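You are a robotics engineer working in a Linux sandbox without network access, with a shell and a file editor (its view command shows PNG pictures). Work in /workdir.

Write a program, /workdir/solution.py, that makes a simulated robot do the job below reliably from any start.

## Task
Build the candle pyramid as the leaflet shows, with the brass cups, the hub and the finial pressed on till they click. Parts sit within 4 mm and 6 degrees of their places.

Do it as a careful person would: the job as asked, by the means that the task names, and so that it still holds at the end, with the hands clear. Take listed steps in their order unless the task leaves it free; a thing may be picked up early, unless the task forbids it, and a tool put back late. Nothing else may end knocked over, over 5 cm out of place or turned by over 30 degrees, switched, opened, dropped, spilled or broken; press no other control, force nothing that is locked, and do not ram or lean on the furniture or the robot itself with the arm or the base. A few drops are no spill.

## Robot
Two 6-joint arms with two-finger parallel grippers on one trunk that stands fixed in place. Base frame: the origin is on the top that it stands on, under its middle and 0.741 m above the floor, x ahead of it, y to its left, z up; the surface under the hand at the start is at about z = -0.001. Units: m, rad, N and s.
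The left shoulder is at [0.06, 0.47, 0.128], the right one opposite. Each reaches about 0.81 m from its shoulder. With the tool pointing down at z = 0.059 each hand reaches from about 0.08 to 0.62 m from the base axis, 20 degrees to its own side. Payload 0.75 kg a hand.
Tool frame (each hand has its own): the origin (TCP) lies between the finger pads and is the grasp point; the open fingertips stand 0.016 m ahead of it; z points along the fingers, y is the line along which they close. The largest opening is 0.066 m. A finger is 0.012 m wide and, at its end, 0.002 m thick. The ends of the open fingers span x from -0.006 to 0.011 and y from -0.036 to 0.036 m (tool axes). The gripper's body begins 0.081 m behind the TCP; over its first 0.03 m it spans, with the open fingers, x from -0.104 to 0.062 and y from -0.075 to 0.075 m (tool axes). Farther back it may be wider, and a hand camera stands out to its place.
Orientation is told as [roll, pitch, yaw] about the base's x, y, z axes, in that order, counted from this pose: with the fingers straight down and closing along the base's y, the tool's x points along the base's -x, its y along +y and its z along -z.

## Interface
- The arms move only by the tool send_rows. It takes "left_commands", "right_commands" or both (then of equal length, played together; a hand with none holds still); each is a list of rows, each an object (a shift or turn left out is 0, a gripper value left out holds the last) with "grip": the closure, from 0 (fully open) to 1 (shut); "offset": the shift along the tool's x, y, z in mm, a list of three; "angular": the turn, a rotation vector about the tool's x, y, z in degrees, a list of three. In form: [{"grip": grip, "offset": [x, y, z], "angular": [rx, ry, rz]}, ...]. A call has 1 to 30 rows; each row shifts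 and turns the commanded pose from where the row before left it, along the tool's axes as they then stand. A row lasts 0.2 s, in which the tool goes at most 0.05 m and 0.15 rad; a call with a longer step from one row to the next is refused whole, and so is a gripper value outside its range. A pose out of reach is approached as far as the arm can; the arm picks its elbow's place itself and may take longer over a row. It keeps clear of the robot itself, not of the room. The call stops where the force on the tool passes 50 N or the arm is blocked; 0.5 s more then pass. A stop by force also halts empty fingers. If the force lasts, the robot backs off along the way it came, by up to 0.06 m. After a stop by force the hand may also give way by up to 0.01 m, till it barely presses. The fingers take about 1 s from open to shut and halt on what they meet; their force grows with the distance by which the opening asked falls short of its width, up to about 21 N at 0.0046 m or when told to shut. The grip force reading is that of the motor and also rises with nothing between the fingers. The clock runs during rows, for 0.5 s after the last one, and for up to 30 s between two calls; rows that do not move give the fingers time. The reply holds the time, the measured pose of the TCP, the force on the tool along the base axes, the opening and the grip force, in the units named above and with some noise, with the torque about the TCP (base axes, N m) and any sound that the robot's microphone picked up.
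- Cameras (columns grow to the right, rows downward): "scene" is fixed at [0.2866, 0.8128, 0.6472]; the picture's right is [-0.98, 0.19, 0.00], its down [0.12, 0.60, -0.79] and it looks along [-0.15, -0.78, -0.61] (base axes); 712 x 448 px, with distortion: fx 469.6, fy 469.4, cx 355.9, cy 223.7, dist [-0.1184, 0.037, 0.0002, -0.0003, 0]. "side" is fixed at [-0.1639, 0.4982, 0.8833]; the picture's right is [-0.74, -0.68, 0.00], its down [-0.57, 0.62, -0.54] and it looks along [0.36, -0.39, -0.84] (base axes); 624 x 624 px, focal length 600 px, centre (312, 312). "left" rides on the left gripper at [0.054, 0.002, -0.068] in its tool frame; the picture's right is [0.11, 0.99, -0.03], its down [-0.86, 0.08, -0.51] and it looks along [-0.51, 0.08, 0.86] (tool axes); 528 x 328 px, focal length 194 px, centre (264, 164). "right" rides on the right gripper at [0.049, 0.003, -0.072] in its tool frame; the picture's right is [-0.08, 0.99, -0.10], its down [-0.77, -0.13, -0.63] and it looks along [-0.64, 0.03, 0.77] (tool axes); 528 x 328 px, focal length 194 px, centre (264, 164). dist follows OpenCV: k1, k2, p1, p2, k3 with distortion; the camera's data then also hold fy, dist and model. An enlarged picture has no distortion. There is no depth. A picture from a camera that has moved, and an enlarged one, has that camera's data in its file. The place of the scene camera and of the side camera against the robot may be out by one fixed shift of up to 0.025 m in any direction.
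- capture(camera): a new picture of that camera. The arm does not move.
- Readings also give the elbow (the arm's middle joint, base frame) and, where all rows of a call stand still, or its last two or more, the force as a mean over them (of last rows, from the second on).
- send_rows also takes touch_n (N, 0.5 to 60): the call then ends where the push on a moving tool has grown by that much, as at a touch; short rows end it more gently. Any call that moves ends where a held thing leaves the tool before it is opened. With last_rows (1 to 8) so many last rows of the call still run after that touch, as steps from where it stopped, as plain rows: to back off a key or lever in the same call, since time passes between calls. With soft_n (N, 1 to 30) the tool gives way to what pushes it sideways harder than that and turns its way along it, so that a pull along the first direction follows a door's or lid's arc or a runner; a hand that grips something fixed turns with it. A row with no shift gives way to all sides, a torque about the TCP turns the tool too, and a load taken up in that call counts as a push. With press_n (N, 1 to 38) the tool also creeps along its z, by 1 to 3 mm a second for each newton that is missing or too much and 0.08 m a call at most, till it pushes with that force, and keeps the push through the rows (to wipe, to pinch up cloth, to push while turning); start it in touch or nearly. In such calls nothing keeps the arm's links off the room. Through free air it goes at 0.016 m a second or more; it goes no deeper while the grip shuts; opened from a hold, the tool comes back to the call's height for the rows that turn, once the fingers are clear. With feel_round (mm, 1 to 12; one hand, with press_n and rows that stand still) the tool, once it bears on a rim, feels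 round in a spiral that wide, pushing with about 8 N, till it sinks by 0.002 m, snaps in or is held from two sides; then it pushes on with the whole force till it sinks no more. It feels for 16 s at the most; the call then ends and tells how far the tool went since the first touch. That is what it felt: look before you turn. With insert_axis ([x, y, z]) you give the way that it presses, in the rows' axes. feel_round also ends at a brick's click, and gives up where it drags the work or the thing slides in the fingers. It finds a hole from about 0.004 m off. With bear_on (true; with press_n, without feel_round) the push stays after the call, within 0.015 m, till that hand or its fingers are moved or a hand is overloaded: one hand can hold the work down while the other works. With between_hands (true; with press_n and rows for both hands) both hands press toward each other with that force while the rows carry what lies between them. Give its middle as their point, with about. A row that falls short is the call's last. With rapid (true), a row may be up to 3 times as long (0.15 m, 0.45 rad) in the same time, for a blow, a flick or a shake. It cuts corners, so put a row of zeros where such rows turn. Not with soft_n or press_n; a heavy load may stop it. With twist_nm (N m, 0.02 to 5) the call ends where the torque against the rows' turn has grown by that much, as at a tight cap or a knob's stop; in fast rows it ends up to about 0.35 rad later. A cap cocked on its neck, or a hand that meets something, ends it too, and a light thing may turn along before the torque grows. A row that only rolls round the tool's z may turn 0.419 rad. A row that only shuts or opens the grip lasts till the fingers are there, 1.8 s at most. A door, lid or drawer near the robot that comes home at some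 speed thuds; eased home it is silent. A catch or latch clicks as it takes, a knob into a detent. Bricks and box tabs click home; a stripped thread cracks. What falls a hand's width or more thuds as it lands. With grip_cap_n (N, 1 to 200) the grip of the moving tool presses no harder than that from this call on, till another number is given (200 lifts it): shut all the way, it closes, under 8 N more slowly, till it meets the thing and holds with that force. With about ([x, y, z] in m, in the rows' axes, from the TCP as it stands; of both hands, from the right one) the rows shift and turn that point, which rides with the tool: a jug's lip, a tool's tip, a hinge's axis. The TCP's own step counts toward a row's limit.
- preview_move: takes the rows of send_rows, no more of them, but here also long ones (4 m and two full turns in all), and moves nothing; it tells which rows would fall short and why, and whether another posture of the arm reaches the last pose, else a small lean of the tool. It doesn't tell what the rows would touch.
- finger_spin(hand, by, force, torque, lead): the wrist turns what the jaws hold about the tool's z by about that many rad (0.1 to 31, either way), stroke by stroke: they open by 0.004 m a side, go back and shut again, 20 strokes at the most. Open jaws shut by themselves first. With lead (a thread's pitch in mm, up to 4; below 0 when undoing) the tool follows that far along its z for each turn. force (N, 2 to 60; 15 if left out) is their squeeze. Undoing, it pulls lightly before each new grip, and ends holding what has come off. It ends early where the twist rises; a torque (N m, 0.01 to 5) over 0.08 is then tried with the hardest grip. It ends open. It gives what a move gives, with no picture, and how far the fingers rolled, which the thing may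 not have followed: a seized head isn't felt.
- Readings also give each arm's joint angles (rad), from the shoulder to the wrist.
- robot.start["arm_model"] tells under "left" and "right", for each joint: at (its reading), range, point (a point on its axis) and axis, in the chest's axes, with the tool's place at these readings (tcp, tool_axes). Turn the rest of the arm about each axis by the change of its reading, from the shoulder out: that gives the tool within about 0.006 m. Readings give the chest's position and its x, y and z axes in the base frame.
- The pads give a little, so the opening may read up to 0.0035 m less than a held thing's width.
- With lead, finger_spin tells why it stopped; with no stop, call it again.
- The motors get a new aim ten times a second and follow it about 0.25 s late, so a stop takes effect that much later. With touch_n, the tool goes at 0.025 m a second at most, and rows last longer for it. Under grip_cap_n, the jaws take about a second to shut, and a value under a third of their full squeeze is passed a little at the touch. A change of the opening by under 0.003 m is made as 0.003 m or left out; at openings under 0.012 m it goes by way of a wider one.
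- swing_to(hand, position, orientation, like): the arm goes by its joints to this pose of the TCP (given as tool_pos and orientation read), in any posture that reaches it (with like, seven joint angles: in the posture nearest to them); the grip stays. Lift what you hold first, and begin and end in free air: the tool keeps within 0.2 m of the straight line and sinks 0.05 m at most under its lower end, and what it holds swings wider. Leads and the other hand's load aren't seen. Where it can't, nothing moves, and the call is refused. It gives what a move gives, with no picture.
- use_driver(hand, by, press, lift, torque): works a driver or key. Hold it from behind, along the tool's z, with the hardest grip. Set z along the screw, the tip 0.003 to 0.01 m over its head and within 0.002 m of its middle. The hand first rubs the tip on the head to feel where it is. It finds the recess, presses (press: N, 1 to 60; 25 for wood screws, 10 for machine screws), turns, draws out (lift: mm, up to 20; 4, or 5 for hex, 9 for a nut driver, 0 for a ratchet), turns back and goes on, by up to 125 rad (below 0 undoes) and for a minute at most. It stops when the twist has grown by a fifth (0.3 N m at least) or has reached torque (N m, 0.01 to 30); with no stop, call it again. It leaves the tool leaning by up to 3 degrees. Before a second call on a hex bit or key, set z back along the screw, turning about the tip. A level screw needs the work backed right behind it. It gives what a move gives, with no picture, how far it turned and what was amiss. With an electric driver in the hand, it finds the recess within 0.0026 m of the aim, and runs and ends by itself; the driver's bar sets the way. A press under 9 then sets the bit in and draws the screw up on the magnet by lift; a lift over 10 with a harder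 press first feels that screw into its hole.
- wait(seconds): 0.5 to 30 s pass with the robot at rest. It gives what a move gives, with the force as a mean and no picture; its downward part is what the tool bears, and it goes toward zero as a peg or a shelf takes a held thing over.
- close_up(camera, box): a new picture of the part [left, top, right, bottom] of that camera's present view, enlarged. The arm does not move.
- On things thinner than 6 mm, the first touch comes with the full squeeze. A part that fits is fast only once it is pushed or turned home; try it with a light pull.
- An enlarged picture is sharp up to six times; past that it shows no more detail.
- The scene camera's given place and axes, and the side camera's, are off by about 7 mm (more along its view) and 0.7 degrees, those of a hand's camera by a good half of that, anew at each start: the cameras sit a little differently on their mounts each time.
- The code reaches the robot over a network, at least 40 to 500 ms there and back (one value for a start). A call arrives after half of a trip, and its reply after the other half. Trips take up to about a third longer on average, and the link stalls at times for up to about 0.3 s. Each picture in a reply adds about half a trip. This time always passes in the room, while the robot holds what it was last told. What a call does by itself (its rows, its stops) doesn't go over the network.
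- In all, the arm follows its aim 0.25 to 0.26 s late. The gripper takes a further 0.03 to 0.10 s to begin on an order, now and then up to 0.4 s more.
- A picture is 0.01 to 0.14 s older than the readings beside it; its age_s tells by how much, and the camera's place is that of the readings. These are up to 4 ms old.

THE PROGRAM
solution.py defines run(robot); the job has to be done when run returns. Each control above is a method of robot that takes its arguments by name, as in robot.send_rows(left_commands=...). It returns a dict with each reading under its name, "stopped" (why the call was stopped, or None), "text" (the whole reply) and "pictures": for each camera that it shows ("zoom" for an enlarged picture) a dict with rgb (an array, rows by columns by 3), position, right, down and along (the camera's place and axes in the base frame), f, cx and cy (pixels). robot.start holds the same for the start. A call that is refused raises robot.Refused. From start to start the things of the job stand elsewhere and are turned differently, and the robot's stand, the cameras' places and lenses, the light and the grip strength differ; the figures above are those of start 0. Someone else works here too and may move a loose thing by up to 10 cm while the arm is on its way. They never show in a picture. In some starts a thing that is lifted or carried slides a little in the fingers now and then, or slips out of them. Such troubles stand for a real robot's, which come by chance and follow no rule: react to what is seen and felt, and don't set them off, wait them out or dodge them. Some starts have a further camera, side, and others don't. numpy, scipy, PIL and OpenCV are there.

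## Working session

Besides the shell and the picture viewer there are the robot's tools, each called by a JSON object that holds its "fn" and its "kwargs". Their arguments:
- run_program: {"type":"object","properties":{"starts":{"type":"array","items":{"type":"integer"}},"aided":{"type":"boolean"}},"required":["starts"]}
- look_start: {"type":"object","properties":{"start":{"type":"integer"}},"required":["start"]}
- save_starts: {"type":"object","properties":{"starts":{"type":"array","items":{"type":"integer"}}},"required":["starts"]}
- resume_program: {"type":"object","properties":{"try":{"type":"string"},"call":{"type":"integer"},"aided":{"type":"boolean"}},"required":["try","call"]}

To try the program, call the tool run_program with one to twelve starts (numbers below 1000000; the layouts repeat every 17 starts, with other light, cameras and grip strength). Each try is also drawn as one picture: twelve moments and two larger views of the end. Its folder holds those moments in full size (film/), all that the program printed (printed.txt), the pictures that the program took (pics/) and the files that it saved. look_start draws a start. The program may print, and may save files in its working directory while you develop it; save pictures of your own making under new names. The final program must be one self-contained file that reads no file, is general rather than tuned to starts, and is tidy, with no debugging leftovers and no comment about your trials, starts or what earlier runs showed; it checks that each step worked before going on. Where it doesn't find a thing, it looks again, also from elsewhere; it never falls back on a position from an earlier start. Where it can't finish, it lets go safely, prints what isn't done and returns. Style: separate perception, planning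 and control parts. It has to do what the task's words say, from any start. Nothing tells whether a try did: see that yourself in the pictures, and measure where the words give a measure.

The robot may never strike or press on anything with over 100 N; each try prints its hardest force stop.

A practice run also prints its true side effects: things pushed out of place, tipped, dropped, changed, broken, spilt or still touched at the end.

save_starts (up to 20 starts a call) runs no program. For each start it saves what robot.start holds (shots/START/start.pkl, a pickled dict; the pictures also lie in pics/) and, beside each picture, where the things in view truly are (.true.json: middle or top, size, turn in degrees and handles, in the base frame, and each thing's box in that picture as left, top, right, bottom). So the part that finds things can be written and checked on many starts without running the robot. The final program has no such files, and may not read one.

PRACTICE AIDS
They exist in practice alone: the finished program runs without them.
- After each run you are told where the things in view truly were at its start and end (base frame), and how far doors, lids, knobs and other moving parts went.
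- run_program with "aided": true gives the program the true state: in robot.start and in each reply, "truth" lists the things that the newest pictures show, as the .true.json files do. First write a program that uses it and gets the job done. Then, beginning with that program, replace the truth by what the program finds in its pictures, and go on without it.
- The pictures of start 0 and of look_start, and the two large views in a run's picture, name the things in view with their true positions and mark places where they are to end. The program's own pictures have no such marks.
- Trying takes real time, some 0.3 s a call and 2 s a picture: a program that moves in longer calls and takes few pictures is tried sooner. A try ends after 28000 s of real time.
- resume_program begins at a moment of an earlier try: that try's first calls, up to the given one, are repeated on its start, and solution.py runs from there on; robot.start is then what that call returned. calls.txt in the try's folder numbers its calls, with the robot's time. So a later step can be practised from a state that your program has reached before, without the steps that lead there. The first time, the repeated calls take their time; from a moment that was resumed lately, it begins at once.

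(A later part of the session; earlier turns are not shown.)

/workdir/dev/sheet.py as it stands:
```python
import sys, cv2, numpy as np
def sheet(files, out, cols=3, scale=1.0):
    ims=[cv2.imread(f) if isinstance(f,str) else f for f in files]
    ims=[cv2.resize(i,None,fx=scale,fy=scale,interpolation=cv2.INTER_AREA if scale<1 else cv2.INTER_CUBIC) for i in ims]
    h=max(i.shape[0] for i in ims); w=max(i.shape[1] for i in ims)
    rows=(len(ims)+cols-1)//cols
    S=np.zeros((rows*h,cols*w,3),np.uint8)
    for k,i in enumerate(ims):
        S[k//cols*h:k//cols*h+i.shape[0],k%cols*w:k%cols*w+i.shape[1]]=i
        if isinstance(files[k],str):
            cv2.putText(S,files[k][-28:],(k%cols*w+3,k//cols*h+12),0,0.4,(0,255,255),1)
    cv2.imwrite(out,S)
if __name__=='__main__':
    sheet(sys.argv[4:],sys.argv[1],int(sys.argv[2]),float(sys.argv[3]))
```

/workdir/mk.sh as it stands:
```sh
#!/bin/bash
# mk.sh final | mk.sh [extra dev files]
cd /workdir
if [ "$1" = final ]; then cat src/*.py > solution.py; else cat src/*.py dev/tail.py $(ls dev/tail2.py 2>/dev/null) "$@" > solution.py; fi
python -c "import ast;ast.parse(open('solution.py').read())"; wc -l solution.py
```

```bash
cd /workdir && cat src/a_geometry.py src/c_kit.py src/d_body.py
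```

```text
"""Builds the candle pyramid.

The hand cameras match models of the parts to their pictures. From these sightings the
program calibrates both arms and keeps a map of all things. One arm carries a part while
the other looks on from the side.

Lengths are millimetres of the kit at its nominal size, with the table top at z = 0; the
size of the robot in these units is one of the calibrated values. Poses are 4 x 4 matrices.
"""
import itertools
import math
from collections import namedtuple
from contextlib import suppress
from dataclasses import dataclass
from functools import cached_property, partial

import cv2
import numpy as np
from scipy.spatial import ConvexHull
from scipy.spatial.transform import Rotation

DEG = math.pi / 180
UP = np.array([0.0, 0.0, 1.0])
norm = np.linalg.norm
dice = np.random.default_rng(0)


# ======================================================================================
# Geometry. A twist is a small motion: three shifts, then a rotation vector.
# ======================================================================================

def skew(v):
    return np.array([[0, -v[2], v[1]], [v[2], 0, -v[0]], [-v[1], v[0], 0]], float)


def turn(vector):
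    result, angle = np.eye(4), norm(vector)
    if angle > 1e-12:
        k = skew(vector) / angle
        result[:3, :3] += math.sin(angle) * k + (1 - math.cos(angle)) * k @ k
    return result


def turn_about(axis, angle):
    """The turn, or stack of turns, about the axis with this index."""
    result = np.zeros(np.shape(angle) + (4, 4))
    i, j = (axis + 1) % 3, (axis + 2) % 3
    result[..., axis, axis] = result[..., 3, 3] = 1
    result[..., i, i] = result[..., j, j] = np.cos(angle)
    result[..., j, i] = np.sin(angle)
    result[..., i, j] = -result[..., j, i]
    return result


turn_x, turn_y, turn_z = (partial(turn_about, axis) for axis in range(3))


def spins(count):
    return turn_z(np.arange(count) * 2 * math.pi / count)


def shift(x, y, z):
    return np.array([[1, 0, 0, x], [0, 1, 0, y], [0, 0, 1, z], [0, 0, 0, 1.0]])


def rise(z):
    return shift(0, 0, z)


def nudge(twist):
    result = turn(twist[3:])
    result[:3, 3] = twist[:3]
    return result


def twist_of(pose):
    r = pose[:3, :3]
    axis = np.array([r[2, 1] - r[1, 2], r[0, 2] - r[2, 0], r[1, 0] - r[0, 1]]) / 2
    sine, cosine = norm(axis), (r[0, 0] + r[1, 1] + r[2, 2] - 1) / 2
    if cosine < -0.99:
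        axis = Rotation.from_matrix(r).as_rotvec()
    elif sine > 1e-12:
        axis *= math.atan2(sine, cosine) / sine
    return np.concatenate([pose[:3, 3], axis])


def inverse(pose):
    return np.linalg.inv(pose)


def apply(pose, points):
    """Moves points by a pose; a stack of poses gives a stack of point sets."""
    if pose.ndim == 2:
        return points @ pose[:3, :3].T + pose[:3, 3]
    return points @ pose[..., :3, :3].swapaxes(-1, -2) + pose[..., None, :3, 3]


def adjoint(pose):
    """Carries a twist from the pose's own frame into the outer frame."""
    result = np.zeros((6, 6))
    result[:3, :3] = result[3:, 3:] = pose[:3, :3]
    result[:3, 3:] = skew(pose[:3, 3]) @ pose[:3, :3]
    return result


def doubt(mm, degrees, frame=np.eye(4)):
    """The covariance of a twist with these deviations along and about the frame's axes."""
    root = adjoint(frame) * np.r_[np.ones(3) * mm, np.full(3, DEG) * degrees]
    return root @ root.T


def unit(v):
    return v / (norm(v, axis=-1, keepdims=True) + 1e-12)


def angle_between(a, b):
    return math.acos(min(1.0, max(-1.0, float(unit(a) @ unit(b)))))


def turn_onto(a, b):
    """The shortest turn that brings direction a onto direction b."""
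    return turn(unit(skew(a) @ b + [1e-9, 0, 0]) * angle_between(a, b))


def spread(a, b, step):
    """Evenly spaced points between a and b, without the ends."""
    count = max(1, int(round(norm(np.subtract(b, a)) / step)))
    return np.asarray(a) + np.outer((np.arange(count) + 0.5) / count, np.subtract(b, a))


def lattice(*axes):
    return np.stack(np.meshgrid(*axes, indexing="ij"), -1).reshape(-1, len(axes)).astype(float)


def first_in_cells(points, size):
    cells = np.floor(points / size).astype(np.int64) @ np.array([1, 1 << 16, 1 << 32])
    return np.sort(np.unique(cells, return_index=True)[1])


def thinned(points, size):
    return points[first_in_cells(points, size)]


def scattered(points, count):
    """A few of the points, far apart from each other."""
    chosen, gaps = [], norm(points - points.mean(0), axis=1) + 1e6
    for _ in range(count):
        chosen.append(points[gaps.argmax()])
        gaps = np.minimum(gaps, norm(points - chosen[-1], axis=1))
    return np.array(chosen)


# ======================================================================================
# The kit. A part's frame lies at the end that goes into its seat, with z up as built.
# ======================================================================================

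WARM, RED, GREY, WHITE = range(4)
ROUND = 24
TRAY_HEIGHT = 17.5
BASE_HEIGHT, PIN_TOP, SHAFT_TOP, PILLAR_TOP, PEG = 16, 64, 145, 139, 12
HUB_HEIGHT, HUB_TOP, CUP_TOP = 18, 36, 27
PILLAR_HOLES = [(-60, 0), (60, 0)]
CUP_HOLES = list(itertools.product((-56.2, 56.2), repeat=2))
VANE_HOLES = spins(6) @ shift(18, 0, HUB_HEIGHT)

# Where the fingers take a part: along its y axis, rolled about x. A tight pinch needs less room but a surer aim.
Pinch = namedtuple("Pinch", "x z width cost tight roll", defaults=[0.0, False, 0])
# Where the fingertips, this far apart, press a part home.
Crown = namedtuple("Crown", "z gap")


@dataclass(eq=False)
class Kind:
    """One sort of thing. Those with a crown click home."""
    name: str
    colour: int
    shape: Shape
    count: int = 1
    symmetry: int = ROUND
    pinches: tuple = ()
    stowed: tuple = ()
    reversible: bool = False
    crown: Crown = None

    @cached_property
    def filling(self):
        """Points all through the solids."""
        points = self.shape.centre + self.shape.extent * np.random.default_rng(0).uniform(-1, 1, (100000, 3))
        return points[np.any([solid.distance(points) < 0 for solid in self.shape.solids], 0)][:8000]

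    def rests(self, wobble):
        """The poses in which it stays put on level ground when tipped by so many degrees."""
        skin = self.shape.skin - self.filling.mean(0)
        faces, wobbles = ConvexHull(skin).equations, (spins(12) @ turn_y(wobble * DEG))[:, :3, 2]
        found = []
        for down, height in zip(faces[:, :3], -faces[:, 3]):
            stands = (faces @ np.r_[height * down, 1]).max() < 1e-6
            if stands and (skin @ apply(turn_onto(UP, down), wobbles).T).max(0).min() > height:
                if self.symmetry > 2:
                    down = np.array([math.hypot(*down[:2]), 0, down[2]])
                if all(angle_between(down, other) > 12 * DEG for other in found):
                    found.append(down)
        tips = [turn_onto(down, -UP) for down in found]
        return [rise(-apply(tip, self.shape.skin)[:, 2].min()) @ tip for tip in tips]

    @cached_property
    def firm_rests(self):
        return self.rests(12)

    @cached_property
    def poses(self):
        """The ways it may be met with, short of a shift and turn on the table."""
        loose = [rise(ground) @ rest for rest in self.rests(2) for ground in (0, TRAY_HEIGHT)] if self.pinches else []
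        return [*self.stowed, *loose]


def vane_shape():
    peg = Block([(x * half, y * half, z) for half, z in ((2, 0), (3, 1.5), (3, PEG)) for x in (-1, 1) for y in (-1, 1)])
    blade = np.array([(x, y * half, z) for x, half in ((30, 8), (80, 21), (92.2, 16))
                      for y in (-1, 1) for z in (-1, 1)])
    return Shape([peg, box((-4.7, 34), (-4.9, 4.9), (PEG, 24)), Block(apply(rise(18.5) @ turn_x(28 * DEG), blade))])


def pillar_shape():
    half = [(3.7, 0), (5, 2), (5, PEG), (8, PEG), (8, 24), (6.2, 28.5), (8, 33), (8, 51), (7, 59)]
    return Shape([Turned([*half, (8, PILLAR_TOP / 2), *[(r, PILLAR_TOP - z) for r, z in half[::-1]]])])


def base_shape():
    corners = apply(spins(8) @ turn_z(22.5 * DEG), np.array([(113.65, 0, 0), (113.65, 0, BASE_HEIGHT)]))
    holes = [round_hole(*at, BASE_HEIGHT, 5.3) for at in PILLAR_HOLES]
    holes += [round_hole(*at, BASE_HEIGHT, 4.3) for at in CUP_HOLES]
    pin = Turned([(2.5, BASE_HEIGHT), (2.5, PIN_TOP - 1), (1.5, PIN_TOP)])
    return Shape([Block(corners.reshape(-1, 3), 1.5), pin], holes, grain=12)


BASE = Kind("base", WARM, base_shape(), symmetry=2, stowed=(rise(0),))
TURNTABLE = Kind(
    "turntable", WARM,
    Shape([Turned([(42, 0), (42, 7), (41, 8), (8, 8), (8, 60), (6, 64), (3, 64), (3, 144), (2, SHAFT_TOP)])],
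          bulk=[Turned([(39, 8), (39, 20), (31, 44)])], grain=8),
    pinches=(Pinch(0, 100, 6), Pinch(0, 122, 6, 0.3), Pinch(0, 78, 6, 0.3)))
PILLAR = Kind(
    "pillar", WARM, pillar_shape(), count=2, reversible=True, stowed=(rise(5.5),),
    pinches=(Pinch(0, 122, 16), Pinch(0, 98, 16, 0.3), Pinch(0, 70, 16, 1.0)))
BEAM = Kind(
    "beam", WARM,
    Shape([box((-73, 73), (-11, 11), (0, PEG))],
          [round_hole(x, 0, z, radius + wider, facing) for x, radius in ((-60, 5.25), (0, 4), (60, 5.25))
           for z, wider, facing in ((PEG, 0, 1), (0, 1.5, -1))]),
    symmetry=2, stowed=(rise(9) @ turn_y(7 * DEG), rise(16) @ turn_y(13 * DEG)),
    pinches=(Pinch(0, 8.5, 22), Pinch(22, 8.5, 22, 0.6), Pinch(-22, 8.5, 22, 0.6)))
CUP = Kind(
    "cup", WARM,
    Shape([Turned([(2.9, 0), (4, 1.5), (4, 9), (11, 9), (15, 12), (15, 13), (9.85, 13), (9.85, CUP_TOP)], 0.7)],
          [round_hole(0, 0, CUP_TOP, 8.5)]),
    count=4, stowed=(rise(9.4),), crown=Crown(CUP_TOP, 15),
    pinches=(Pinch(0, 23, 19.7), Pinch(0, 23.5, 19.7, 0.6, tight=True), Pinch(0, 12.5, 30, 1.2, tight=True)))
CANDLE = Kind(
    "candle", RED, Shape([Turned([(5.8, 0), (7, 2), (7, 58), (2, 68.5)])], bulk=[Turned([(1, 68.5), (1, 75.5)])]),
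    count=4, stowed=(rise(4.9),), pinches=(Pinch(0, 52, 14), Pinch(0, 38, 14, 0.4)))
HUB = Kind(
    "hub", WARM,
    Shape([Turned([(27, 0), (27, HUB_HEIGHT), (3, HUB_HEIGHT), (3, HUB_TOP - 1), (2.3, HUB_TOP)])],
          [square_hole(pose, 3.2) for pose in VANE_HOLES] + [round_hole(0, 0, 0, 3.3, -1)]),
    symmetry=6, crown=Crown(HUB_HEIGHT, 16), pinches=(Pinch(0, 11, 54), Pinch(0, 13, 54, 0.3)))
VANE = Kind(
    "vane", WARM, vane_shape(), count=6, symmetry=1, stowed=(rise(23.3) @ turn_y(4 * DEG),),
    pinches=(Pinch(14, 20, 10), Pinch(21, 20, 10, 0.2), Pinch(7, 20, 10, 0.5, tight=True),
             Pinch(21, 18, 12, 1.5, tight=True, roll=90)))
FINIAL = Kind(
    "finial", RED,
    Shape([Turned([(8.5, 0), (8.5, 16), (6.5, 20), (9, 27), (7.5, 34), (0.1, 47)], 0.7)], [round_hole(0, 0, 0, 4.5, -1)]),
    crown=Crown(40, 8),
    pinches=(Pinch(0, 27.5, 18), Pinch(0, 27.5, 18, 1, tight=True), Pinch(0, 23.5, 47, 2, tight=True, roll=90)))
CANDLE_TRAY = Kind(
    "candle tray", GREY,
    Shape([box((-94.5, 194), (-114.3, 114.3), (0, 18.4), 3)],
          [round_hole(-62, y, 18.4, 4.85) for y in (-87, -29, 29, 87)], grain=25),
    symmetry=1, stowed=(rise(0),))
VANE_TRAY = Kind(
    "vane tray", GREY,
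    Shape([box((-213, 76.5), (-115, 115), (0, 16.3), 3), box((-65, 65), (-27, 27), (16.3, 33.9), 3)], grain=25),
    symmetry=1, stowed=(rise(0),))

# The steps of the leaflet: which parts go where on which host, and how deep they slide in.
Step = namedtuple("Step", "kind host places depth")
STEPS = (
    Step(TURNTABLE, BASE, [rise(21.6)], PIN_TOP - 21.6),
    Step(PILLAR, BASE, [shift(*at, BASE_HEIGHT - PEG) for at in PILLAR_HOLES], PEG),
    Step(BEAM, BASE, [rise(BASE_HEIGHT + PILLAR_TOP - 2 * PEG)], 35.6),
    Step(CUP, BASE, [shift(*at, BASE_HEIGHT - 9) for at in CUP_HOLES], 9),
    Step(CANDLE, CUP, [rise(13)], CUP_TOP - 13),
    Step(HUB, TURNTABLE, [rise(SHAFT_TOP - 14)], 14),
    Step(VANE, HUB, VANE_HOLES @ rise(-PEG), PEG),
    Step(FINIAL, HUB, [rise(HUB_TOP - 14)], 14))


def leaflet_kind(size):
    """The leaflet is an A3 sheet whatever the size of the kit."""
    sheet = box((0, 3), (-210 * size, 210 * size), (0, 297 * size), 4)
    return Kind("leaflet", WHITE, Shape([sheet], grain=25), symmetry=1, stowed=(rise(3) @ turn_y(30 * DEG),))


# ======================================================================================
# The robot's body, in its own millimetres.
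# ======================================================================================

SIDES = {"left": 1, "right": -1}
JOINT_AXES = (2, 1, 1, 2, 1, 2)
JOINT_PLACES = np.array([(0, 0, 0), (0, 0, 0), (59.6, 0, 300), (0, 0, 200), (0, 0, 100), (0, 0, 199.7)])
JOINT_RANGE = np.array([(-2.4, -1.5, 0.5, -2.2, 0.3, -2.9), (2.4, 1.15, 2.95, 2.2, 2.15, 2.9)])
JOINT_RESERVE = np.array([(-0.3, -0.2, -0.2, -0.3, -0.15, -0.14), (0.3, 0.07, 0.15, 0.3, 0.05, 0.14)])
FINGERS_DOWN = turn_y(math.pi)
PINCH_POINT = np.array([2.5, 0, 11])
TIP_CORNERS = np.array([(-3.5, 0, 16), (8.5, 0, 16)])
FULL_GAP = 66


def finger_shape(sign):
    sections = ((16.5, (-6, 11), (0, 2.5)), (-35, (-24, 24), (4.5, 26)), (-50, (-27, 27), (5.5, 27)),
                (-72, (-19, 19), (5.5, 28)))
    return Shape([Block([(x, sign * y, z) for z, xs, ys in sections for x in xs for y in ys], 20)], grain=7)


FINGERS = {sign: finger_shape(sign) for sign in (1, -1)}
PALM = Shape([box((-18, 26), (-75, 75), (-96, -72), 20), box((-40, 15), (-20, 20), (-135, -96), 20),
              box((18, 64), (-14, 14), (-92, -64), 20), box((-112, -40), (-23, 23), (-134, -92), 20),
              Turned([(45, -215), (45, -135)], 20)], grain=18)
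FOREARM = Shape([Turned([(42, -30), (42, 300)], 20)], grain=35)
UPPER_ARM = Shape([box((-35, 35), (-45, 45), (0, 325), 20)], grain=35)
FOOT = Shape([Turned([(75, -140), (75, -45), (62, -45), (62, 45)], 20)], grain=35)
PLATE = Shape([box((-105, 105), (-105, 215), (-140, -121), 20), Turned([(100, -140), (100, -112)], 20)], grain=35)
MAST = Shape([Turned([(55, 0), (55, 130), (35, 150), (20, 400)], 20)], grain=35)


def shoulder_of(side):
    return np.array([60, 470 * SIDES[side], 128.0])


def link_poses(joints, size=1.0):
    """The pose of each link against the shoulder; the last one is the tool's."""
    poses = []
    for i, (axis, place) in enumerate(zip(JOINT_AXES, JOINT_PLACES)):
        step = turn_about(axis, joints[..., i])
        step[..., :3, 3] = place * size
        poses.append(poses[-1] @ step if poses else step)
    return poses


def joints_for(tool, size=1.0):
    """The joint angles that give these tool poses against the shoulder; NaN beyond reach."""
    wrist = tool[..., :3, 3] / size - JOINT_PLACES[5, 2] * tool[..., :3, 2]
    upper, lower, span = norm(JOINT_PLACES[2]), JOINT_PLACES[3:5, 2].sum(), norm(wrist, axis=-1)
    crook = math.atan2(JOINT_PLACES[2, 0], JOINT_PLACES[2, 2])
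    span = np.where((norm(wrist[..., :2], axis=-1) > 110) & (span < upper + lower), span, np.nan)
    waist = np.arctan2(wrist[..., 1], wrist[..., 0])
    shoulder = (np.arctan2(norm(wrist[..., :2], axis=-1), wrist[..., 2]) - crook
                - np.arccos((upper ** 2 + span ** 2 - lower ** 2) / (2 * upper * span)))
    elbow = crook + np.arccos((span ** 2 - upper ** 2 - lower ** 2) / (2 * upper * lower))
    rest = (turn_z(waist) @ turn_y(shoulder + elbow)).swapaxes(-1, -2) @ tool
    return np.stack([waist, shoulder, elbow, np.arctan2(rest[..., 1, 2], rest[..., 0, 2]),
                     np.arccos(np.clip(rest[..., 2, 2], -1, 1)), np.arctan2(rest[..., 2, 1], -rest[..., 2, 0])], -1)


def in_range(joints, reserve=0.0):
    low, high = JOINT_RANGE + reserve * JOINT_RESERVE
    return ((joints > low) & (joints < high)).all(-1)


def read_tool(reply, side):
    """The tool's pose against its shoulder, as the motors tell it."""
    roll, pitch, yaw = reply[f"{side}_orientation"]
    place = 1000 * np.array(reply[f"{side}_tool_pos"]) - shoulder_of(side)
    return shift(*place) @ turn_z(yaw) @ turn_y(pitch) @ turn_x(roll) @ FINGERS_DOWN


def read_camera(data, side):
    """A hand camera's pose against its shoulder, as the motors tell it."""
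    left, _, right = np.linalg.svd(np.array([data["right"], data["down"], data["along"]]).T)
    pose = shift(*(1000 * np.array(data["position"]) - shoulder_of(side)))
    pose[:3, :3] = left @ right
    return pose
```

```bash
cd /workdir && cat src/e_belief.py src/g_finding.py
```

```text
# ======================================================================================
# Perception: one joint estimate of the arms' calibration and of where everything is.
# ======================================================================================

PICTURE_JITTER = np.repeat([0.2, 0.06 * DEG], 3)

Sighting = namedtuple("Sighting", "thing picture seen rows offset")


class Belief:
    """A Gaussian prior over all unknowns, and the sightings that are not yet folded into it."""

    def __init__(self):
        self.unknowns, self.sightings = [], []
        self.drift, self.prior = np.zeros(0), np.zeros((0, 0))
        self.covariance = self.prior

    def commit(self):
        for unknown in self.unknowns:
            unknown.anchor = unknown.value
        self.sightings, self.drift, self.prior = [], 0 * self.drift, self.covariance

    def enrol(self, unknown, covariance):
        self.commit()
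        slot = slice(len(self.drift), len(self.drift) + len(covariance))
        self.unknowns.append(unknown)
        self.drift = np.zeros(slot.stop)
        self.prior = self.covariance = np.pad(self.prior, (0, len(covariance)))
        self.prior[slot, slot] = covariance
        return slot

    def learn(self, sightings):
        """Solves for all unknowns, and for a small error in the pose of each picture."""
        self.sightings += sightings
        pictures = list(dict.fromkeys(sighting.picture for sighting in self.sightings))
        count = len(self.drift)
        state = np.r_[self.drift, np.zeros(6 * len(pictures))]
        stiffness = np.eye(len(state))
        stiffness[:count, :count] = inverse(self.prior)
        for step in range(4):
            normal, pull = stiffness.copy(), -stiffness @ state
            for thing, picture, seen, rows, offset in self.sightings:
                expected = inverse(picture.pose()) @ thing.pose(picture.posture)
                jitter = count + 6 * pictures.index(picture) + np.arange(6)
                slope = np.zeros((6, len(state)))
                slope[:, :count] = rows @ thing.jacobian_in(picture)
                slope[:, jitter] = rows @ adjoint(inverse(expected)) * PICTURE_JITTER
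                misfit = offset - rows @ twist_of(inverse(seen) @ expected) - slope[:, jitter] @ state[jitter]
                weight = 1 / (1 + misfit @ misfit / 12) if step > 1 else 1
                normal += weight * slope.T @ slope
                pull += weight * slope.T @ misfit
            state += np.linalg.solve(normal, pull)
            self.drift = state[:count]
            for unknown in self.unknowns:
                unknown.update()
        covariance = inverse(normal)[:count, :count]
        self.covariance = (covariance + covariance.T) / 2


class Unknown:
    def __init__(self, belief, value, covariance):
        self.belief, self.anchor, self.value = belief, value, value
        self.slot = belief.enrol(self, covariance)

    def update(self):
        self.value = self.anchor + self.belief.drift[self.slot]

    def loosen(self, covariance):
        """Allows that it has changed by about this much."""
        self.belief.commit()
        self.belief.prior[self.slot, self.slot] += covariance


class Frame(Unknown):
    """A pose against a parent: another frame, an arm's tool or, with None, the table."""

    def __init__(self, belief, parent, value, covariance):
        super().__init__(belief, value, covariance)
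        self.parent = parent

    def update(self):
        self.value = self.anchor @ nudge(self.belief.drift[self.slot])

    def pose(self, posture=None):
        return self.parent.pose(posture) @ self.value if self.parent else self.value

    def jacobian(self, posture):
        result = self.parent.jacobian(posture) if self.parent else np.zeros((6, len(self.belief.drift)))
        result[:, self.slot] = adjoint(self.pose(posture))
        return result

    def jacobian_in(self, picture):
        """How the unknowns move this frame against the picture's camera, in its own axes."""
        change = self.jacobian(picture.posture) - picture.chain.camera.jacobian(picture.posture)
        return adjoint(inverse(self.pose(picture.posture))) @ change

    def put(self, parent, pose, covariance):
        """Forgets what was known and starts anew from this pose, riding on this parent."""
        self.belief.commit()
        self.parent = parent
        self.anchor = self.value = inverse(parent.pose()) @ pose if parent else pose
        self.belief.prior[self.slot, :] = self.belief.prior[:, self.slot] = 0
        self.loosen(covariance)


class Thing(Frame):
    seat, pinch, lost, setbacks = None, None, False, 0

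    def __init__(self, belief, kind):
        super().__init__(belief, None, np.eye(4), doubt(1, 1))
        self.kind, self.lost = kind, True

    def put(self, parent, pose, covariance):
        super().put(parent, pose, covariance)
        self.lost = False

    def centre(self):
        return apply(self.pose(), self.kind.shape.centre)

    def skin(self):
        return apply(self.pose(), self.kind.shape.skin)

    def stir(self, mm, degrees):
        """Allows that it has moved by about this much along and about the table's axes."""
        self.loosen(level_doubt(self.kind, self.pose(), mm, degrees))

    def body(self):
        return Body(self, self.kind.shape, self.pose())


def level_doubt(kind, pose, mm, degrees):
    """Deviations along and about the table's axes at the thing's centre."""
    return doubt(mm, degrees, inverse(pose) @ shift(*apply(pose, kind.shape.centre)))


class Chain:
    """An arm as it truly stands. A posture gives the joint readings and finger gap of each chain."""

    def __init__(self, belief, side, size, start):
        self.belief, self.side, self.scale = belief, side, size
        self.read(start)
        self.lens, self.gain = start["pictures"][side], np.ones(3, np.float32)
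        self.bracket = inverse(read_tool(start, side)) @ read_camera(self.lens, side)
        self.mount = Frame(belief, None, np.eye(4), doubt((7, 7, 9), 0.6))
        self.offsets = Unknown(belief, np.zeros(6), np.diag(np.square([0.025, 0.025, 0.025, 0.06, 0.05, 0.06])))
        self.camera = Frame(belief, self, self.bracket, doubt(5, 0.5))

    def read(self, reply):
        self.joints = joints_for(read_tool(reply, self.side))
        self.gap = 1000 * reply[f"{self.side}_finger_gap"]

    @property
    def size(self):
        return self.scale.value[0]

    def shoulder(self):
        return shift(*self.size * shoulder_of(self.side)) @ self.mount.value

    def links(self, joints):
        shoulder = self.shoulder()
        return [shoulder @ pose for pose in link_poses(joints + self.offsets.value, self.size)]

    def tool(self, joints):
        return self.links(joints)[-1]

    def pose(self, posture=None):
        return self.tool(posture[self][0] if posture else self.joints)

    def solve(self, tool):
        return joints_for(inverse(self.shoulder()) @ tool, self.size) - self.offsets.value

    def screws(self, joints, point):
        """How each joint shifts this point of the hand and turns the hand."""
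        links = np.array(self.links(joints))
        axes = links[range(6), :3, JOINT_AXES]
        return np.hstack([np.cross(axes, point - links[:, :3, 3]), axes]).T

    def jacobian(self, posture):
        result = np.zeros((6, len(self.belief.drift)))
        result[:, self.mount.slot] = adjoint(self.shoulder())
        result[:, self.offsets.slot] = self.screws(posture[self][0], np.zeros(3))
        result[:3, self.scale.slot] = self.pose(posture)[:3, 3:] / self.size
        return result

    def bodies(self, joints, gap):
        """Fingers, palm, forearm and upper arm; their poses include the robot's size."""
        links, grow = self.links(joints), np.diag([self.size] * 3 + [1])
        fingers = [Body(self, shape, links[5] @ grow @ shift(0, sign * gap / 2, 0)) for sign, shape in FINGERS.items()]
        return fingers + [Body(self, shape, links[i] @ grow) for shape, i in ((PALM, 5), (FOREARM, 2), (UPPER_ARM, 1))]

    def stand(self):
        pose = self.shoulder() @ turn_z(math.pi * (SIDES[self.side] < 0)) @ np.diag([self.size] * 3 + [1])
        return [Body(None, FOOT, pose), Body(None, PLATE, pose)]


# ======================================================================================
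# Perception: finding things and keeping track of them.
# ======================================================================================

WORK_AREA = np.array([(-20, -540), (700, 540)])
GOOD_MATCH, SURE_MATCH = 0.45, 0.68

Find = namedtuple("Find", "score pose")


def ground_under(places, bodies):
    """The height of the table, or of a tray or the base, at these places."""
    points, heights = np.c_[places, np.full(len(places), 8.0)], np.zeros(len(places))
    for owner, shape, pose in bodies:
        if owner and owner.kind in (BASE, CANDLE_TRAY, VANE_TRAY):
            heights[shape.solids[0].distance(apply(inverse(pose), points)) < 0] = TRAY_HEIGHT
    return heights


class ColourHull:
    """Where, over an area of the table, the pictures show a kind's colour that no known body explains."""

    def __init__(self, kind, pictures, area, bodies):
        self.kind, self.cell = kind, max(2.5, kind.shape.radius / 25)
        self.border = int(kind.shape.radius / self.cell) + 6
        self.corner = area[0] - self.border * self.cell
        self.rows, self.columns = ((area[1] - area[0]) / self.cell).astype(int) + 2 * self.border
        self.places = self.corner + self.cell * lattice(range(self.rows), range(self.columns))
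        self.raised = ground_under(self.places, bodies) > 0
        known = [body for body in bodies if body.owner is None or body.owner.kind.colour in (kind.colour, WHITE)]
        top = max(apply(pose, kind.shape.skin)[:, 2].max() for pose in kind.poses)
        self.heights = (np.arange(int(top / (2 * self.cell)) + 1) + 0.5) * 2 * self.cell
        layers = (len(self.heights), self.rows, self.columns)
        votes, voters, least = (np.full(layers, value, np.float32) for value in (0.1, 0.3, 1.0))
        for picture in pictures:
            evidence = self.evidence(picture, known)
            for i, height in enumerate(self.heights):
                vote, voter = cv2.split(self.warp(evidence, picture, height))
                votes[i] += vote
                voters[i] += voter
                np.minimum(least[i], vote + 1 - voter, out=least[i])
        self.support = votes / voters
        self.solid = np.minimum(least, self.support)

    def evidence(self, picture, known):
        likeness, telling = map(np.float32, picture.colour_map(self.kind.colour))
        for _, shape, pose in known + picture.robot_screens():
            points = apply(pose, shape.skin)
            points = points[apply(inverse(picture.pose()), points)[:, 2] > 3]
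            if len(points):
                rim = cv2.convexHull(np.int32(picture.project(points)))
                cv2.fillConvexPoly(telling, rim, 0)
                cv2.polylines(telling, [rim], True, 0, 3)
        row, column = np.indices(telling.shape)
        right, down, ahead = picture.pose()[2, :3]
        telling[right * (column - picture.centre[0]) + down * (row - picture.centre[1]) + ahead * picture.focal > 0] = 0
        return cv2.merge([likeness * telling, telling])

    def warp(self, image, picture, height):
        grid = np.array([(0, self.cell, self.corner[0]), (self.cell, 0, self.corner[1]), (0, 0, height), (0, 0, 1)])
        lens = np.array([(picture.focal, 0, picture.centre[0]), (0, picture.focal, picture.centre[1]), (0, 0, 1)])
        return cv2.warpPerspective(image, lens @ inverse(picture.pose())[:3] @ grid, (self.columns, self.rows),
                                   flags=cv2.INTER_LINEAR | cv2.WARP_INVERSE_MAP)

    def lookup(self, volume, cells, points):
        layer = np.clip(points[:, 2] / (2 * self.cell), 0, len(self.heights) - 1).astype(int)
        row, column = np.round(points[:, :2] / self.cell).astype(int).T
        return volume.ravel()[cells[:, None] + (layer * self.rows + row) * self.columns + column].mean(1)

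    def surround(self, pose):
        """Points close beside the shape as it is seen from above."""
        shape = self.kind.shape
        points = shape.centre + (shape.extent + 3 * self.cell) * dice.uniform(-1, 1, (6000, 3))
        points = points[(abs(shape.distance(points) - 2 * self.cell) < 0.5 * self.cell) & (apply(pose, points)[:, 2] > 0)]
        for height in (1e4, -1e4):
            points = points[~shape.hides(points, apply(inverse(pose), height * UP), self.cell)]
        return scattered(points, 30)

    def scores(self, rest):
        """How well the colour fills the shape but not its surroundings, for its turns and likely places."""
        kind = self.kind
        core = kind.filling[norm(kind.filling - kind.filling.mean(0), axis=1).argmin()]
        rest = shift(*-apply(rest, core)[:2], 0) @ rest
        cells = np.arange(self.rows * self.columns).reshape(self.rows, -1)
        cells = cells[self.border:-self.border, self.border:-self.border].ravel()
        cells = cells[self.raised[cells] == (apply(rest, kind.shape.skin)[:, 2].min() > 3)]
        cells = cells[self.lookup(self.support, cells, apply(rest, core[None])) > 0.35]
        poses = spins(1 if kind.symmetry > 2 and abs(rest[2, 2]) > 0.99 else 48) @ rest
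        inside, beside = np.vstack([kind.filling[:20], scattered(kind.filling[:500], 15)]), self.surround(rest)
        scores = np.array([self.lookup(self.support, cells, apply(pose, inside))
                           - self.lookup(self.solid, cells, apply(pose, beside)) for pose in poses])
        return scores, poses, self.places[cells]

    def guesses(self, count):
        """The likeliest poses at each of so many separate places."""
        tables = [self.scores(rest) for rest in self.kind.poses]
        for _ in range(count):
            scores, _, places = max(tables, key=lambda table: table[0].max(initial=0))
            best = scores.max(initial=0)
            if best < 0.15:
                return
            middle, found = places[scores.max(0).argmax()], []
            for scores, poses, places in tables:
                near = norm(places - middle, axis=1) < np.clip(0.6 * self.kind.shape.radius, 20, 45)
                here, scores[:, near] = scores * near, 0
                for _ in range(3):
                    if here.max(initial=0) > 0.65 * best:
                        i, j = np.unravel_index(here.argmax(), here.shape)
                        found.append(Find(here[i, j], shift(*places[j], 0) @ poses[i]))
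                        here[np.cos((np.arange(len(poses)) - i) * 2 * math.pi / len(poses)) > 0.77] = 0
            yield sorted(found, key=lambda find: -find.score)[:12]


def refined(kind, guess, pictures, screens):
    """The guess fitted to the edges in its clearest pictures."""
    points = apply(guess.pose, kind.filling[:30])
    clearest = sorted(pictures, key=lambda picture: -picture.shows(points, screens).mean() ** 2
                      * picture.focal / norm(picture.pose()[:3, 3] - points[0]))[:3]
    slack = max(3, kind.shape.radius / 20)
    height, tilt = (20, 4) if kind is BASE else (3, 5) if kind.pinches else (0.5, 0.5)
    covariance = level_doubt(kind, guess.pose, (slack, slack, height), (tilt, tilt, 20 if kind.symmetry > 2 else 5))
    pose, matches = fit(kind.shape, guess.pose, covariance, clearest, screens)
    return Find(quality(matches) + 0.2 * (guess.score - 0.6), pose)


def overlap(shape, pose, other):
    return (shape.distance(apply(inverse(other) @ pose, shape.skin)) < 2).mean() > 0.05


class Scene:
    """Both arms and all the things that have been found."""

    def __init__(self, start):
        self.belief, self.things = Belief(), []
        size = Unknown(self.belief, np.ones(1), np.diag([0.05 ** 2]))
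        self.chains = [Chain(self.belief, side, size, start) for side in SIDES]
        for chain in self.chains:
            chain.gain = balance([chain.lens["rgb"]])
        self.surveyed = False

    def posture(self):
        return {chain: (chain.joints, chain.gap) for chain in self.chains}

    def of(self, kind):
        return [thing for thing in self.things if thing.kind is kind]

    def bodies(self, *without):
        return [thing.body() for thing in self.things if thing not in without and not thing.lost]

    def with_riders(self, thing):
        """The thing and all that is built on it."""
        return [thing] + [rider for other in self.things if other.parent is thing for rider in self.with_riders(other)]

    def add(self, kind):
        self.things.append(Thing(self.belief, kind))
        return self.things[-1]

    def observe(self, thing, pictures):
        """Looks for the thing about where it should be, learns from what is seen and tells the quality."""
        shape, screens = thing.kind.shape, self.bodies(thing)
        slope = thing.jacobian_in(pictures[0])
        covariance = slope @ self.belief.covariance @ slope.T + doubt(0.3, 0.1)
        pose, _ = fit(shape, thing.pose(), covariance, pictures, screens)
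        matches = [snap([outline], doubt(0.7, 0.7, shift(*shape.centre)), np.zeros(6), 3)[1][0]
                   for outline in outlines_of(shape, pose, pictures, screens)]
        if quality(matches) > GOOD_MATCH:
            self.belief.learn([sighting_of(thing, match) for match in matches if quality([match]) > 0.7 * GOOD_MATCH])
        return quality(matches)

    def spread(self, thing, other):
        """How unsure it is, sideways, where the thing's origin lies against the other thing."""
        posture = self.posture()
        slope = (adjoint(shift(*-thing.pose()[:3, 3])) @ (thing.jacobian(posture) - other.jacobian(posture)))[:2]
        return math.sqrt(np.linalg.eigvalsh(slope @ self.belief.covariance @ slope.T)[-1])

    def respin(self, thing, pictures, count):
        """Picks, of so many turns about its axis, the one at which the thing and its riders match the pictures."""
        riders, pose = self.with_riders(thing), thing.pose()
        screens, places = self.bodies(*riders), [inverse(pose) @ rider.pose() for rider in riders]

        def score(spin):
            outlines = [outline for rider, place in zip(riders, places)
                        for outline in outlines_of(rider.kind.shape, pose @ spin @ place, pictures, screens, 3.0)]
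            return sum(outline.scores(np.zeros((1, 6)), 2)[0] - 0.3 * outline.weights.sum() for outline in outlines)

        thing.put(thing.parent, pose @ max(spins(count), key=score), doubt(1, (0.3, 0.3, 1.5)))
        self.observe(thing, pictures)

    def still_there(self, thing, pictures):
        return refined(thing.kind, Find(0.6, thing.pose()), pictures, self.bodies(thing)).score > GOOD_MATCH

    def finds(self, kind, pictures, area, count, without=()):
        """Up to so many poses, best first, at which the pictures show a thing of this kind that is not yet known."""
        screens = self.bodies(*without)
        stands = [body for chain in self.chains for body in chain.stand()]
        found, chosen = [], []
        for guesses in ColourHull(kind, pictures, area, screens + stands).guesses(2 * count + 8):
            found.append(max((refined(kind, guess, pictures, screens) for guess in guesses), key=lambda find: find.score))
            chosen = []
            for find in sorted(found, key=lambda find: -find.score):
                if find.score > GOOD_MATCH and not any(overlap(kind.shape, find.pose, other.pose) for other in chosen):
                    chosen.append(find)
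            if len(found) > count and sum(find.score > SURE_MATCH for find in chosen) >= count:
                break
        return [find.pose for find in chosen[:count]]

    def locate(self, things, pictures, area):
        """Finds things of one kind afresh; tells whether the pictures show them all."""
        kind, riders = things[0].kind, [rider for thing in things for rider in self.with_riders(thing)]
        poses = self.finds(kind, pictures, area, len(things), riders)
        for thing, pose in zip(things, poses):
            thing.put(None, pose, level_doubt(kind, pose, 2, 3))
        return len(poses) == len(things)
```

```bash
cd /workdir && cat dev/tail.py dev/tail2.py dev/dbg.sh dev/new.py; ls runs | tail -15; ls runs/021_start29; nproc
```

```text
# ---------------- development logging (not part of the final program) ----------------
import pickle as _pk, time as _time, traceback as _tb, io as _io, zlib as _zl
np.set_printoptions(precision=2, suppress=True, linewidth=200)
_G = globals()
class _P(_pk.Pickler):
    names = None
    def persistent_id(s, o):
        if _P.names is None: _P.names = {id(v): k for k, v in _G.items() if not k.startswith('_') and isinstance(v, (type, Kind, Shape))}; _P.names.update({id(v): 'STEPS[%d]' % i for i, v in enumerate(STEPS)})
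        if id(o) in _P.names: return _P.names[id(o)]
        if isinstance(o, _Log): return '_robot'
        if isinstance(o, Kind): return '_leaflet:%r' % float(o.shape.extent[1] / 210)
        if isinstance(o, np.ndarray) and o.dtype == np.uint8 and o.ndim == 3: return '_blank'
class _U(_pk.Unpickler):
    def persistent_load(s, n):
        if n == '_blank': return np.zeros((328, 528, 3), 'u1')
        if n.startswith('_leaflet') and n not in _G: _G[n] = leaflet_kind(float(n[9:]))
        return STEPS[int(n[6])] if n.startswith('STEPS[') else _G.get(n)
def _dumps(o):
    f = _io.BytesIO(); _P(f).dump(o); return _zl.compress(f.getvalue(), 1)
def _loads(b): return _U(_io.BytesIO(_zl.decompress(b))).load()
Picture.__getstate__ = lambda s: {k: v for k, v in s.__dict__.items() if k not in ('raw', 'image', 'edge_maps', 'ridge_maps')}
_LIGHT = [False]; _WALL = {}
Belief.__getstate__ = lambda s: {} if _LIGHT[0] else s.__dict__
class _Log:
    def __init__(s, robot):
        s.r = robot; s.start = robot.start; s.Refused = robot.Refused; s.f = open('log.pkl', 'wb'); s.n = 0; s.put('start', {}, robot.start)
    def put(s, n, k, r):
        r = dict(r); r['pictures'] = {c: {a: b for a, b in p.items() if a != 'rgb'} for c, p in r.get('pictures', {}).items()}
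        _pk.dump((s.n, n, k, r), s.f); s.f.flush()
    def note(s, tag, o, light=True):
        _LIGHT[0] = light; _pk.dump((s.n, 'note', tag, _dumps(o)), s.f); s.f.flush(); _LIGHT[0] = False
    def __getattr__(s, n):
        def f(**k):
            s.n += 1; t0 = _time.time(); r = getattr(s.r, n)(**k); s.put(n, k, r); _WALL[n] = _WALL.get(n, 0) + np.array([1, _time.time() - t0])
            if r['stopped']: print('   STOP', s.n, r['stopped'][:130])
            for key in r:
                if 'sound' in key or 'heard' in key or 'micro' in key: print('   SOUND', s.n, key, r[key])
            return r
        return f
def _wrap(cls, name):
    def deco(g):
        if hasattr(cls, name):
            f = getattr(cls, name); setattr(cls, name, lambda *a, **k: g(f, *a, **k))
    return deco
def _hooks():
    @_wrap(Arm, 'photograph')
    def _(f, s, *a, **k):
        p = f(s, *a, **k); p.n = _robot.n; return p
    @_wrap(Scene, 'observe')
    def _(f, s, thing, pictures, *a, **k):
        before = thing.pose(); J = thing.jacobian_in(pictures[0])
        _robot.note('observe', (s, thing, pictures, J @ s.belief.covariance @ J.T))
        q = f(s, thing, pictures, *a, **k); after = thing.pose()
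        _robot.note('observed', (s, thing, pictures, q))
        print('   see %s %s q=%.2f moved %s tilt %.1f turn %.1f' % (thing.kind.name, [p.n for p in pictures], q, (after - before)[:3, 3].round(1),
              angle_between(after[:3, 2], UP) / DEG, norm(twist_of(inverse(before) @ after)[3:]) / DEG))
        return q
    @_wrap(Scene, 'finds')
    def _(f, s, kind, pictures, *a, **k):
        r = f(s, kind, pictures, *a, **k); _robot.note('finds', (s, kind, pictures, a, k, r))
        print('   finds', kind.name, _robot.n, [(*apply(p, kind.shape.centre).round().astype(int).tolist(), round(angle_between(p[:3, 2], UP) / DEG)) for p in r]); return r
    @_wrap(Lookout, 'overview')
    def _(f, s, *a, **k):
        r = f(s, *a, **k); _robot.note('overview', (s, r), False); return r
    @_wrap(Lookout, 'survey')
    def _(f, s):
        f(s); _robot.note('survey', s, False)
    @_wrap(Lookout, 'calibrate')
    def _(f, s):
        f(s); print(' k', 1 / s.arms[0].chain.size, 'base', s.base.pose()[:3, 3] / s.arms[0].chain.size, twist_of(s.base.pose())[5] / DEG)
        for c in s.scene.chains: print(' ', c.side, twist_of(c.mount.value) * np.repeat([1, 57.3], 3), c.offsets.value * 1000, twist_of(inverse(c.bracket) @ c.camera.value) * np.repeat([1, 57.3], 3))
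    if '_more_hooks' in _G: _more_hooks()
_run = run
import builtins as _bi
def _to_file():
    f = open('debug.txt', 'w')
    def p(*a):
        _bi.print(*a, file=f, flush=True)
        if not str(a[0]).startswith(' '): _bi.print(*a)
    _G['print'] = p
def run(robot):
    global _robot
    _robot = _Log(robot); _hooks(); _to_file(); t = _time.process_time()
    try: (_G.get('_dev_run') or _run)(_robot)
    except Exception: print(" " + _tb.format_exc()); print("CRASH", _tb.format_exc()[-160:].strip())
    print('calls', _robot.n, 'cpu', round(_time.process_time() - t)); print(' ', _WALL)

def _more_hooks():
    _G['plan_turn'] = lambda *a: None
    def fz(a): return np.array(_last[0][a.side + '_contact_force'])
    _last = [None]; _goal = [None]
    @_wrap(Arm, 'take')
    def _(f, s, r):
        _last[0] = r
        return f(s, r)
    @_wrap(Arm, 'edge')
    def _(f, s, move, point, force):
        f(s, move, point, force); m = s.miss(_goal[0], point)
        print('      edge', _robot.n, force, move.round(1), '->', m.round(1), (twist_of(_goal[0] @ inverse(s.chain.pose()))[3:] / DEG).round(1), 'F', fz(s).round().astype(int))
    @_wrap(Arm, 'sink')
    def _(f, s, tool, point, *a):
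        _goal[0] = tool; n = _robot.n; r = f(s, tool, point, *a); print('    sink', n, '+%d' % (_robot.n - n), 'left %.1f' % r, 'z %.1f' % apply(s.chain.pose(), point)[2], s.miss(tool, point)[:2].round(1), 'F %.0f' % fz(s)[2]); return r
    @_wrap(Arm, 'press')
    def _(f, s, point, *a):
        n = _robot.n; r = f(s, point, *a); print('    press', n, '+%d' % (_robot.n - n), 'z %.1f' % apply(s.chain.pose(), point)[2], 'F %.0f' % fz(s)[2]); return r
    @_wrap(Arm, 'set_gap')
    def _(f, s, gap):
        f(s, gap)
        if gap < 1: print('    gap', _robot.n, s.side, 'nominal %.1f' % (s.chain.gap * s.chain.size))
    @_wrap(Scene, 'spread')
    def _(f, s, *a):
        r = f(s, *a); print('    spread %.2f' % r); return r
    @_wrap(Builder, 'plan')
    def _(f, s, part, step):
        _robot.note('plan', (s, part, step), False)
        arm, m = f(s, part, step); a = part.pose() @ m.hold; b = m.stop.pose @ m.spin @ m.hold
        print(' PLAN', _robot.n, part.kind.name, arm.side, m.pinch[:2], 'lean %d/%d' % (angle_between(a[:3, 2], -UP) / DEG, angle_between(b[:3, 2], -UP) / DEG), 'seat' if m.stop.seat else 'lay-by', m.stop.pose[:3, 3].round())
        return arm, m
    @_wrap(Builder, 'confirm')
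    def _(f, s, part, seat, spin, *a):
        try: return f(s, part, seat, spin, *a)
        finally: print(' DONE', _robot.n, part.kind.name, (twist_of(inverse(seat.pose()) @ part.pose() @ inverse(spin)) * np.repeat([1, 57.3], 3)).round(1))
    @_wrap(Builder, 'stamp')
    def _(f, s, *a):
        print(' STAMP', _robot.n); return f(s, *a)
    @_wrap(Builder, 'add_part')
    def _(f, s, step):
        _robot.note('state', s, False)
        if _G.get('_stop_at') == step.kind.name: raise SystemError('dev stop')
        return f(s, step)
#!/bin/bash
# dbg.sh RUN [from call] [to call]: condensed log
grep -v -e edge -e File -e '\^' -e Traceback /workdir/runs/$1/debug.txt | sed 's/  */ /g; s/\[ /[/g; s/ moved//; s/ turn [0-9.]*$//' | awk -v lo=${2:-0} -v hi=${3:-99999} '{ if (match($0,/(PLAN|DONE|sink|gap|press|STOP) [0-9]+/)) { split(substr($0,RSTART,RLENGTH),a," "); n=a[2]+0 } if (n>=lo && n<=hi) print }' | cut -c1-140
import glob,pickle,sys,os
sys.path.insert(0,'/workdir/dev')
for _f in sorted(glob.glob('/workdir/src/*.py'))+['/workdir/dev/tail.py']: exec(compile(open(_f).read(),_f,'exec'))
from sheet import sheet
loads=_loads
class Run:
    def __init__(s,name):
        s.dir=glob.glob(f'/workdir/runs/{name}')[0];s.L=[];f=open(s.dir+'/log.pkl','rb')
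        while True:
            try:s.L.append(pickle.load(f))
            except Exception:break
        F=sorted(glob.glob(s.dir+'/pics/*.png'),key=lambda x:int(x.split('/')[-1].split('_')[0]));N=[n for n,k,t,r in s.L if k in('capture','close_up')]
        s.files=dict(zip(N,F[len(F)-len(N):]))
    def notes(s,tag,lo=0,hi=1e9): return ((n,loads(r)) for n,k,t,r in s.L if k=='note' and t==tag and lo<=n<=hi)
    def fill(s,p):
        p.bgr=cv2.imread(s.files[p.n]);p.raw=cv2.GaussianBlur(np.float32(p.bgr[...,::-1]),(0,0),.7);p.bgr=np.uint8(np.clip(p.bgr*p.chain.gain[::-1],0,255));p.ridge_maps={};return p
def draw(p,items,screens=[],z=1,text=''):
    im=cv2.resize(p.bgr,None,fx=z,fy=z,interpolation=cv2.INTER_CUBIC if z>=1 else cv2.INTER_AREA)
    for o,shape,pose in items:
        O=Outline(p,shape,pose,[b for b in screens if b.owner is not o],4/z)
        for u,k in zip(O.pixels,O.sorts): cv2.circle(im,tuple(((u+.5)*z*16-8).astype(int)),11,[(255,255,0),(255,0,255),(0,255,255)][k],-1,cv2.LINE_AA,4)
    cv2.putText(im,f'{p.n} {text}',(3,14),0,.45,(0,255,255),1);return im
def commands(R):
    C={h:read_tool(R.L[0][3],h) for h in SIDES}
    for n,k,t,r in R.L:
        if k=='swing_to':
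            h=t['hand'];C[h]=read_tool({h+'_orientation':t['orientation'],h+'_tool_pos':t['position']},h)
        elif k=='send_rows':
            h=[x for x in t if 'commands' in x][0][:-9]
            for row in t[h+'_commands']: C[h]=C[h]@nudge(np.r_[row['offset'],np.array(row['angular'])*DEG])
            if r['stopped']: C[h]=read_tool(r,h)
        else: continue
        yield n,h,joints_for(C[h]),joints_for(read_tool(r,h)),r
018_start24
019_start24
020_start24
021_start17
021_start21
021_start23
021_start25
021_start26
021_start27
021_start28
021_start29
021_start30
021_start31
021_start32
021_start33
calls.txt
debug.txt
film
film.png
log.pkl
pics
printed.txt
solution.py
2
```

```bash
cd /workdir; cat runs/021_start29/debug.txt; cat runs/021_start29/calls.txt; cat dev/mock.py; cat dev/m2.py; cat dev/res.py
```

```text
Trying again, as the left arm finds no free way.
Trying again, as the left arm finds no free way.
Trying again, as the left arm finds no free way.
Trying again, as the left arm finds no free way.
Trying again, as the left arm finds no free way.
Trying again, as the left arm finds no free way.
Trying again, as the left arm finds no free way.
Trying again, as the left arm finds no free way.
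Trying again, as the left arm finds no free way.
Giving up, as the left arm finds no free way. Not done: turntable, pillar, beam, cup, candle, hub, vane, finial.
calls 2 cpu 0
  {'swing_to': array([1.  , 0.57]), 'send_rows': array([1.  , 2.32])}
1 0.8 s swing_to
2 4.6 s send_rows
"""mock.py LAYOUT...: whole build with a kinematic robot and perfect sight"""
from new import *
import new,time,traceback
class Refused(Exception):pass
class Mock:
    Refused=Refused
    def __init__(s,B):
        s.B=B;s.C={a.side:link_poses(a.chain.joints-sag(a.chain.joints))[-1] for a in B.arms};s.gap=dict(left=66,right=66);s.n=0;s.t=0;s.width=0;s.floor=None;s.F=0
    def pose(s,h):
        j=joints_for(s.C[h]);return shift(*shoulder_of(h))@link_poses(j+sag(j))[-1]
    def reply(s,heard=None):
        r=dict(stopped=None,heard=heard);s.n+=1
        for h in SIDES:
            T=s.pose(h);r[h+'_tool_pos']=T[:3,3]/1000;r[h+'_orientation']=Rotation.from_matrix((T@FINGERS_DOWN)[:3,:3]).as_euler('xyz');r[h+'_finger_gap']=s.gap[h]/1000;r[h+'_contact_force']=[0,0,0]
        return r
    def send_rows(s,**k):
        (n,rows),=k.items();h=n[:-9];s.t+=.9+.2*len(rows)
        for r in rows:
            assert norm(r['offset'])<=50 and norm(r['angular'])*DEG<=.15
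            s.C[h]=s.C[h]@nudge(np.r_[r['offset'],np.array(r['angular'])*DEG])
            if 'grip' in r:s.gap[h]=s.width if r['grip']==1 else 66*(1-r['grip'])
        return s.reply('snap' if s.F>20 and dice.random()<.15 else None)
    def swing_to(s,hand,position,orientation,like):
        s.C[hand]=read_tool({hand+'_orientation':orientation,hand+'_tool_pos':position},hand);s.t+=1;return s.reply()
    def capture(s,camera,box=None):
        c=s.B.arms[camera=='right'].chain;T=s.pose(camera)@c.bracket;s.n+=1;s.t+=.5
        d=dict(c.lens,position=T[:3,3]/1000,right=T[:3,0],down=T[:3,1],along=T[:3,2]);return dict(pictures={camera:d,'zoom':d})
    close_up=capture
new.FRICTION_LEAD=FRICTION_LEAD*0
Scene.observe=lambda s,t,p:.9
Scene.spread=lambda s,a,b:dice.uniform(.4,.9)
Scene.respin=lambda *a:None
@new._wrap(Builder,'pick')
def _(f,s,part,arm,m): M.width=m.pinch.width/arm.chain.size-1;return f(s,part,arm,m)
@new._wrap(Arm,'sink')
def _(f,s,t,p,st,lim=TOUCH): M.F=lim;r=f(s,t,p,st,lim);M.F=0;return r
@new._wrap(Builder,'turn_rotor')
def _(f,s,v,g,arc): o.append('[%s%d]'%(g.chain.side[0],twist_of(arc[-1])[5]/DEG));return f(s,v,g,arc)
@new._wrap(Builder,'fit_in')
def _(f,s,part,arm,*a): o.append(part.kind.name[:3]+arm.side[0].upper());return f(s,part,arm,*a)
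@new._wrap(Builder,'set_down')
def _(f,s,part,arm,*a): o.append('>');return f(s,part,arm,*a)
def make(lay):
    global M,o
    L=loads(open(f'scenes/{lay}.pkl','rb').read());B=Builder.__new__(Builder);B.lookout=L;B.scene=L.scene;B.arms=L.arms;B.seat_in_doubt=False;M=Mock(B);o=[]
    for a in B.arms:a.robot=M;a.bearing=0;a.in_step=False;a.clicks=0
    return B
if __name__=='__main__':
  for lay in sys.argv[1:]:
    B=make(lay);t=time.time();B.lookout.calibrate=B.lookout.survey=int
    try:B.build();B.lookout.park()
    except Exception:print(traceback.format_exc()[-900:])
    print(lay,'calls',M.n,'sim %d s cpu %d'%(M.t,time.time()-t),*o,flush=True)
from mock import *
import mock
@new._wrap(Lookout,'go')
def _(f,s,arm,goals):
    try: return f(s,arm,goals)
    except Setback:
        c=arm.chain;S=Space(s.scene,c);g=goals[0];print('goal',g,'now',c.joints,travel(g,c.joints),'route',S.route(g) is not None)
        for j in (g,c.joints):
            d=np.array(S.ladder(j));print(S.clearance(d,c.gap),c.tool(d)[:,2,3])
        raise SystemExit
for lay in sys.argv[1:]:
    B=make(lay);B.lookout.calibrate=B.lookout.survey=int
    try:B.build()
    except SystemExit: print(lay,*mock.o)
"""res.py RUN CALL [stop kind]: builds a dev solution that continues from the state noted at that call"""
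from new import *
import base64,subprocess
R=Run(sys.argv[1]);n=int(sys.argv[2])
b=[r for m,k,t,r in R.L if k=='note' and t=='state' and m==n]
if not b: print('states at',[m for m,k,t,r in R.L if k=='note' and t=='state']);sys.exit()
open('/tmp/resume.py','w').write(f'''
_stop_at={(sys.argv[3] if len(sys.argv)>3 else None)!r}
def _dev_run(robot):
    import base64
    b=_loads(base64.b64decode({base64.b64encode(b[0])!r}));robot.n={n}
    for arm in b.arms: arm.in_step=False
    b.seat_in_doubt=getattr(b,'seat_in_doubt',False)
    for arm in b.arms: arm.bearing=0
    b.lookout.calibrate=b.lookout.survey=int
    if '_dev_go' in _G: return _dev_go(b)
    b.build()
''')
subprocess.run(['/workdir/mk.sh','/tmp/resume.py',*sys.argv[4:]])
```

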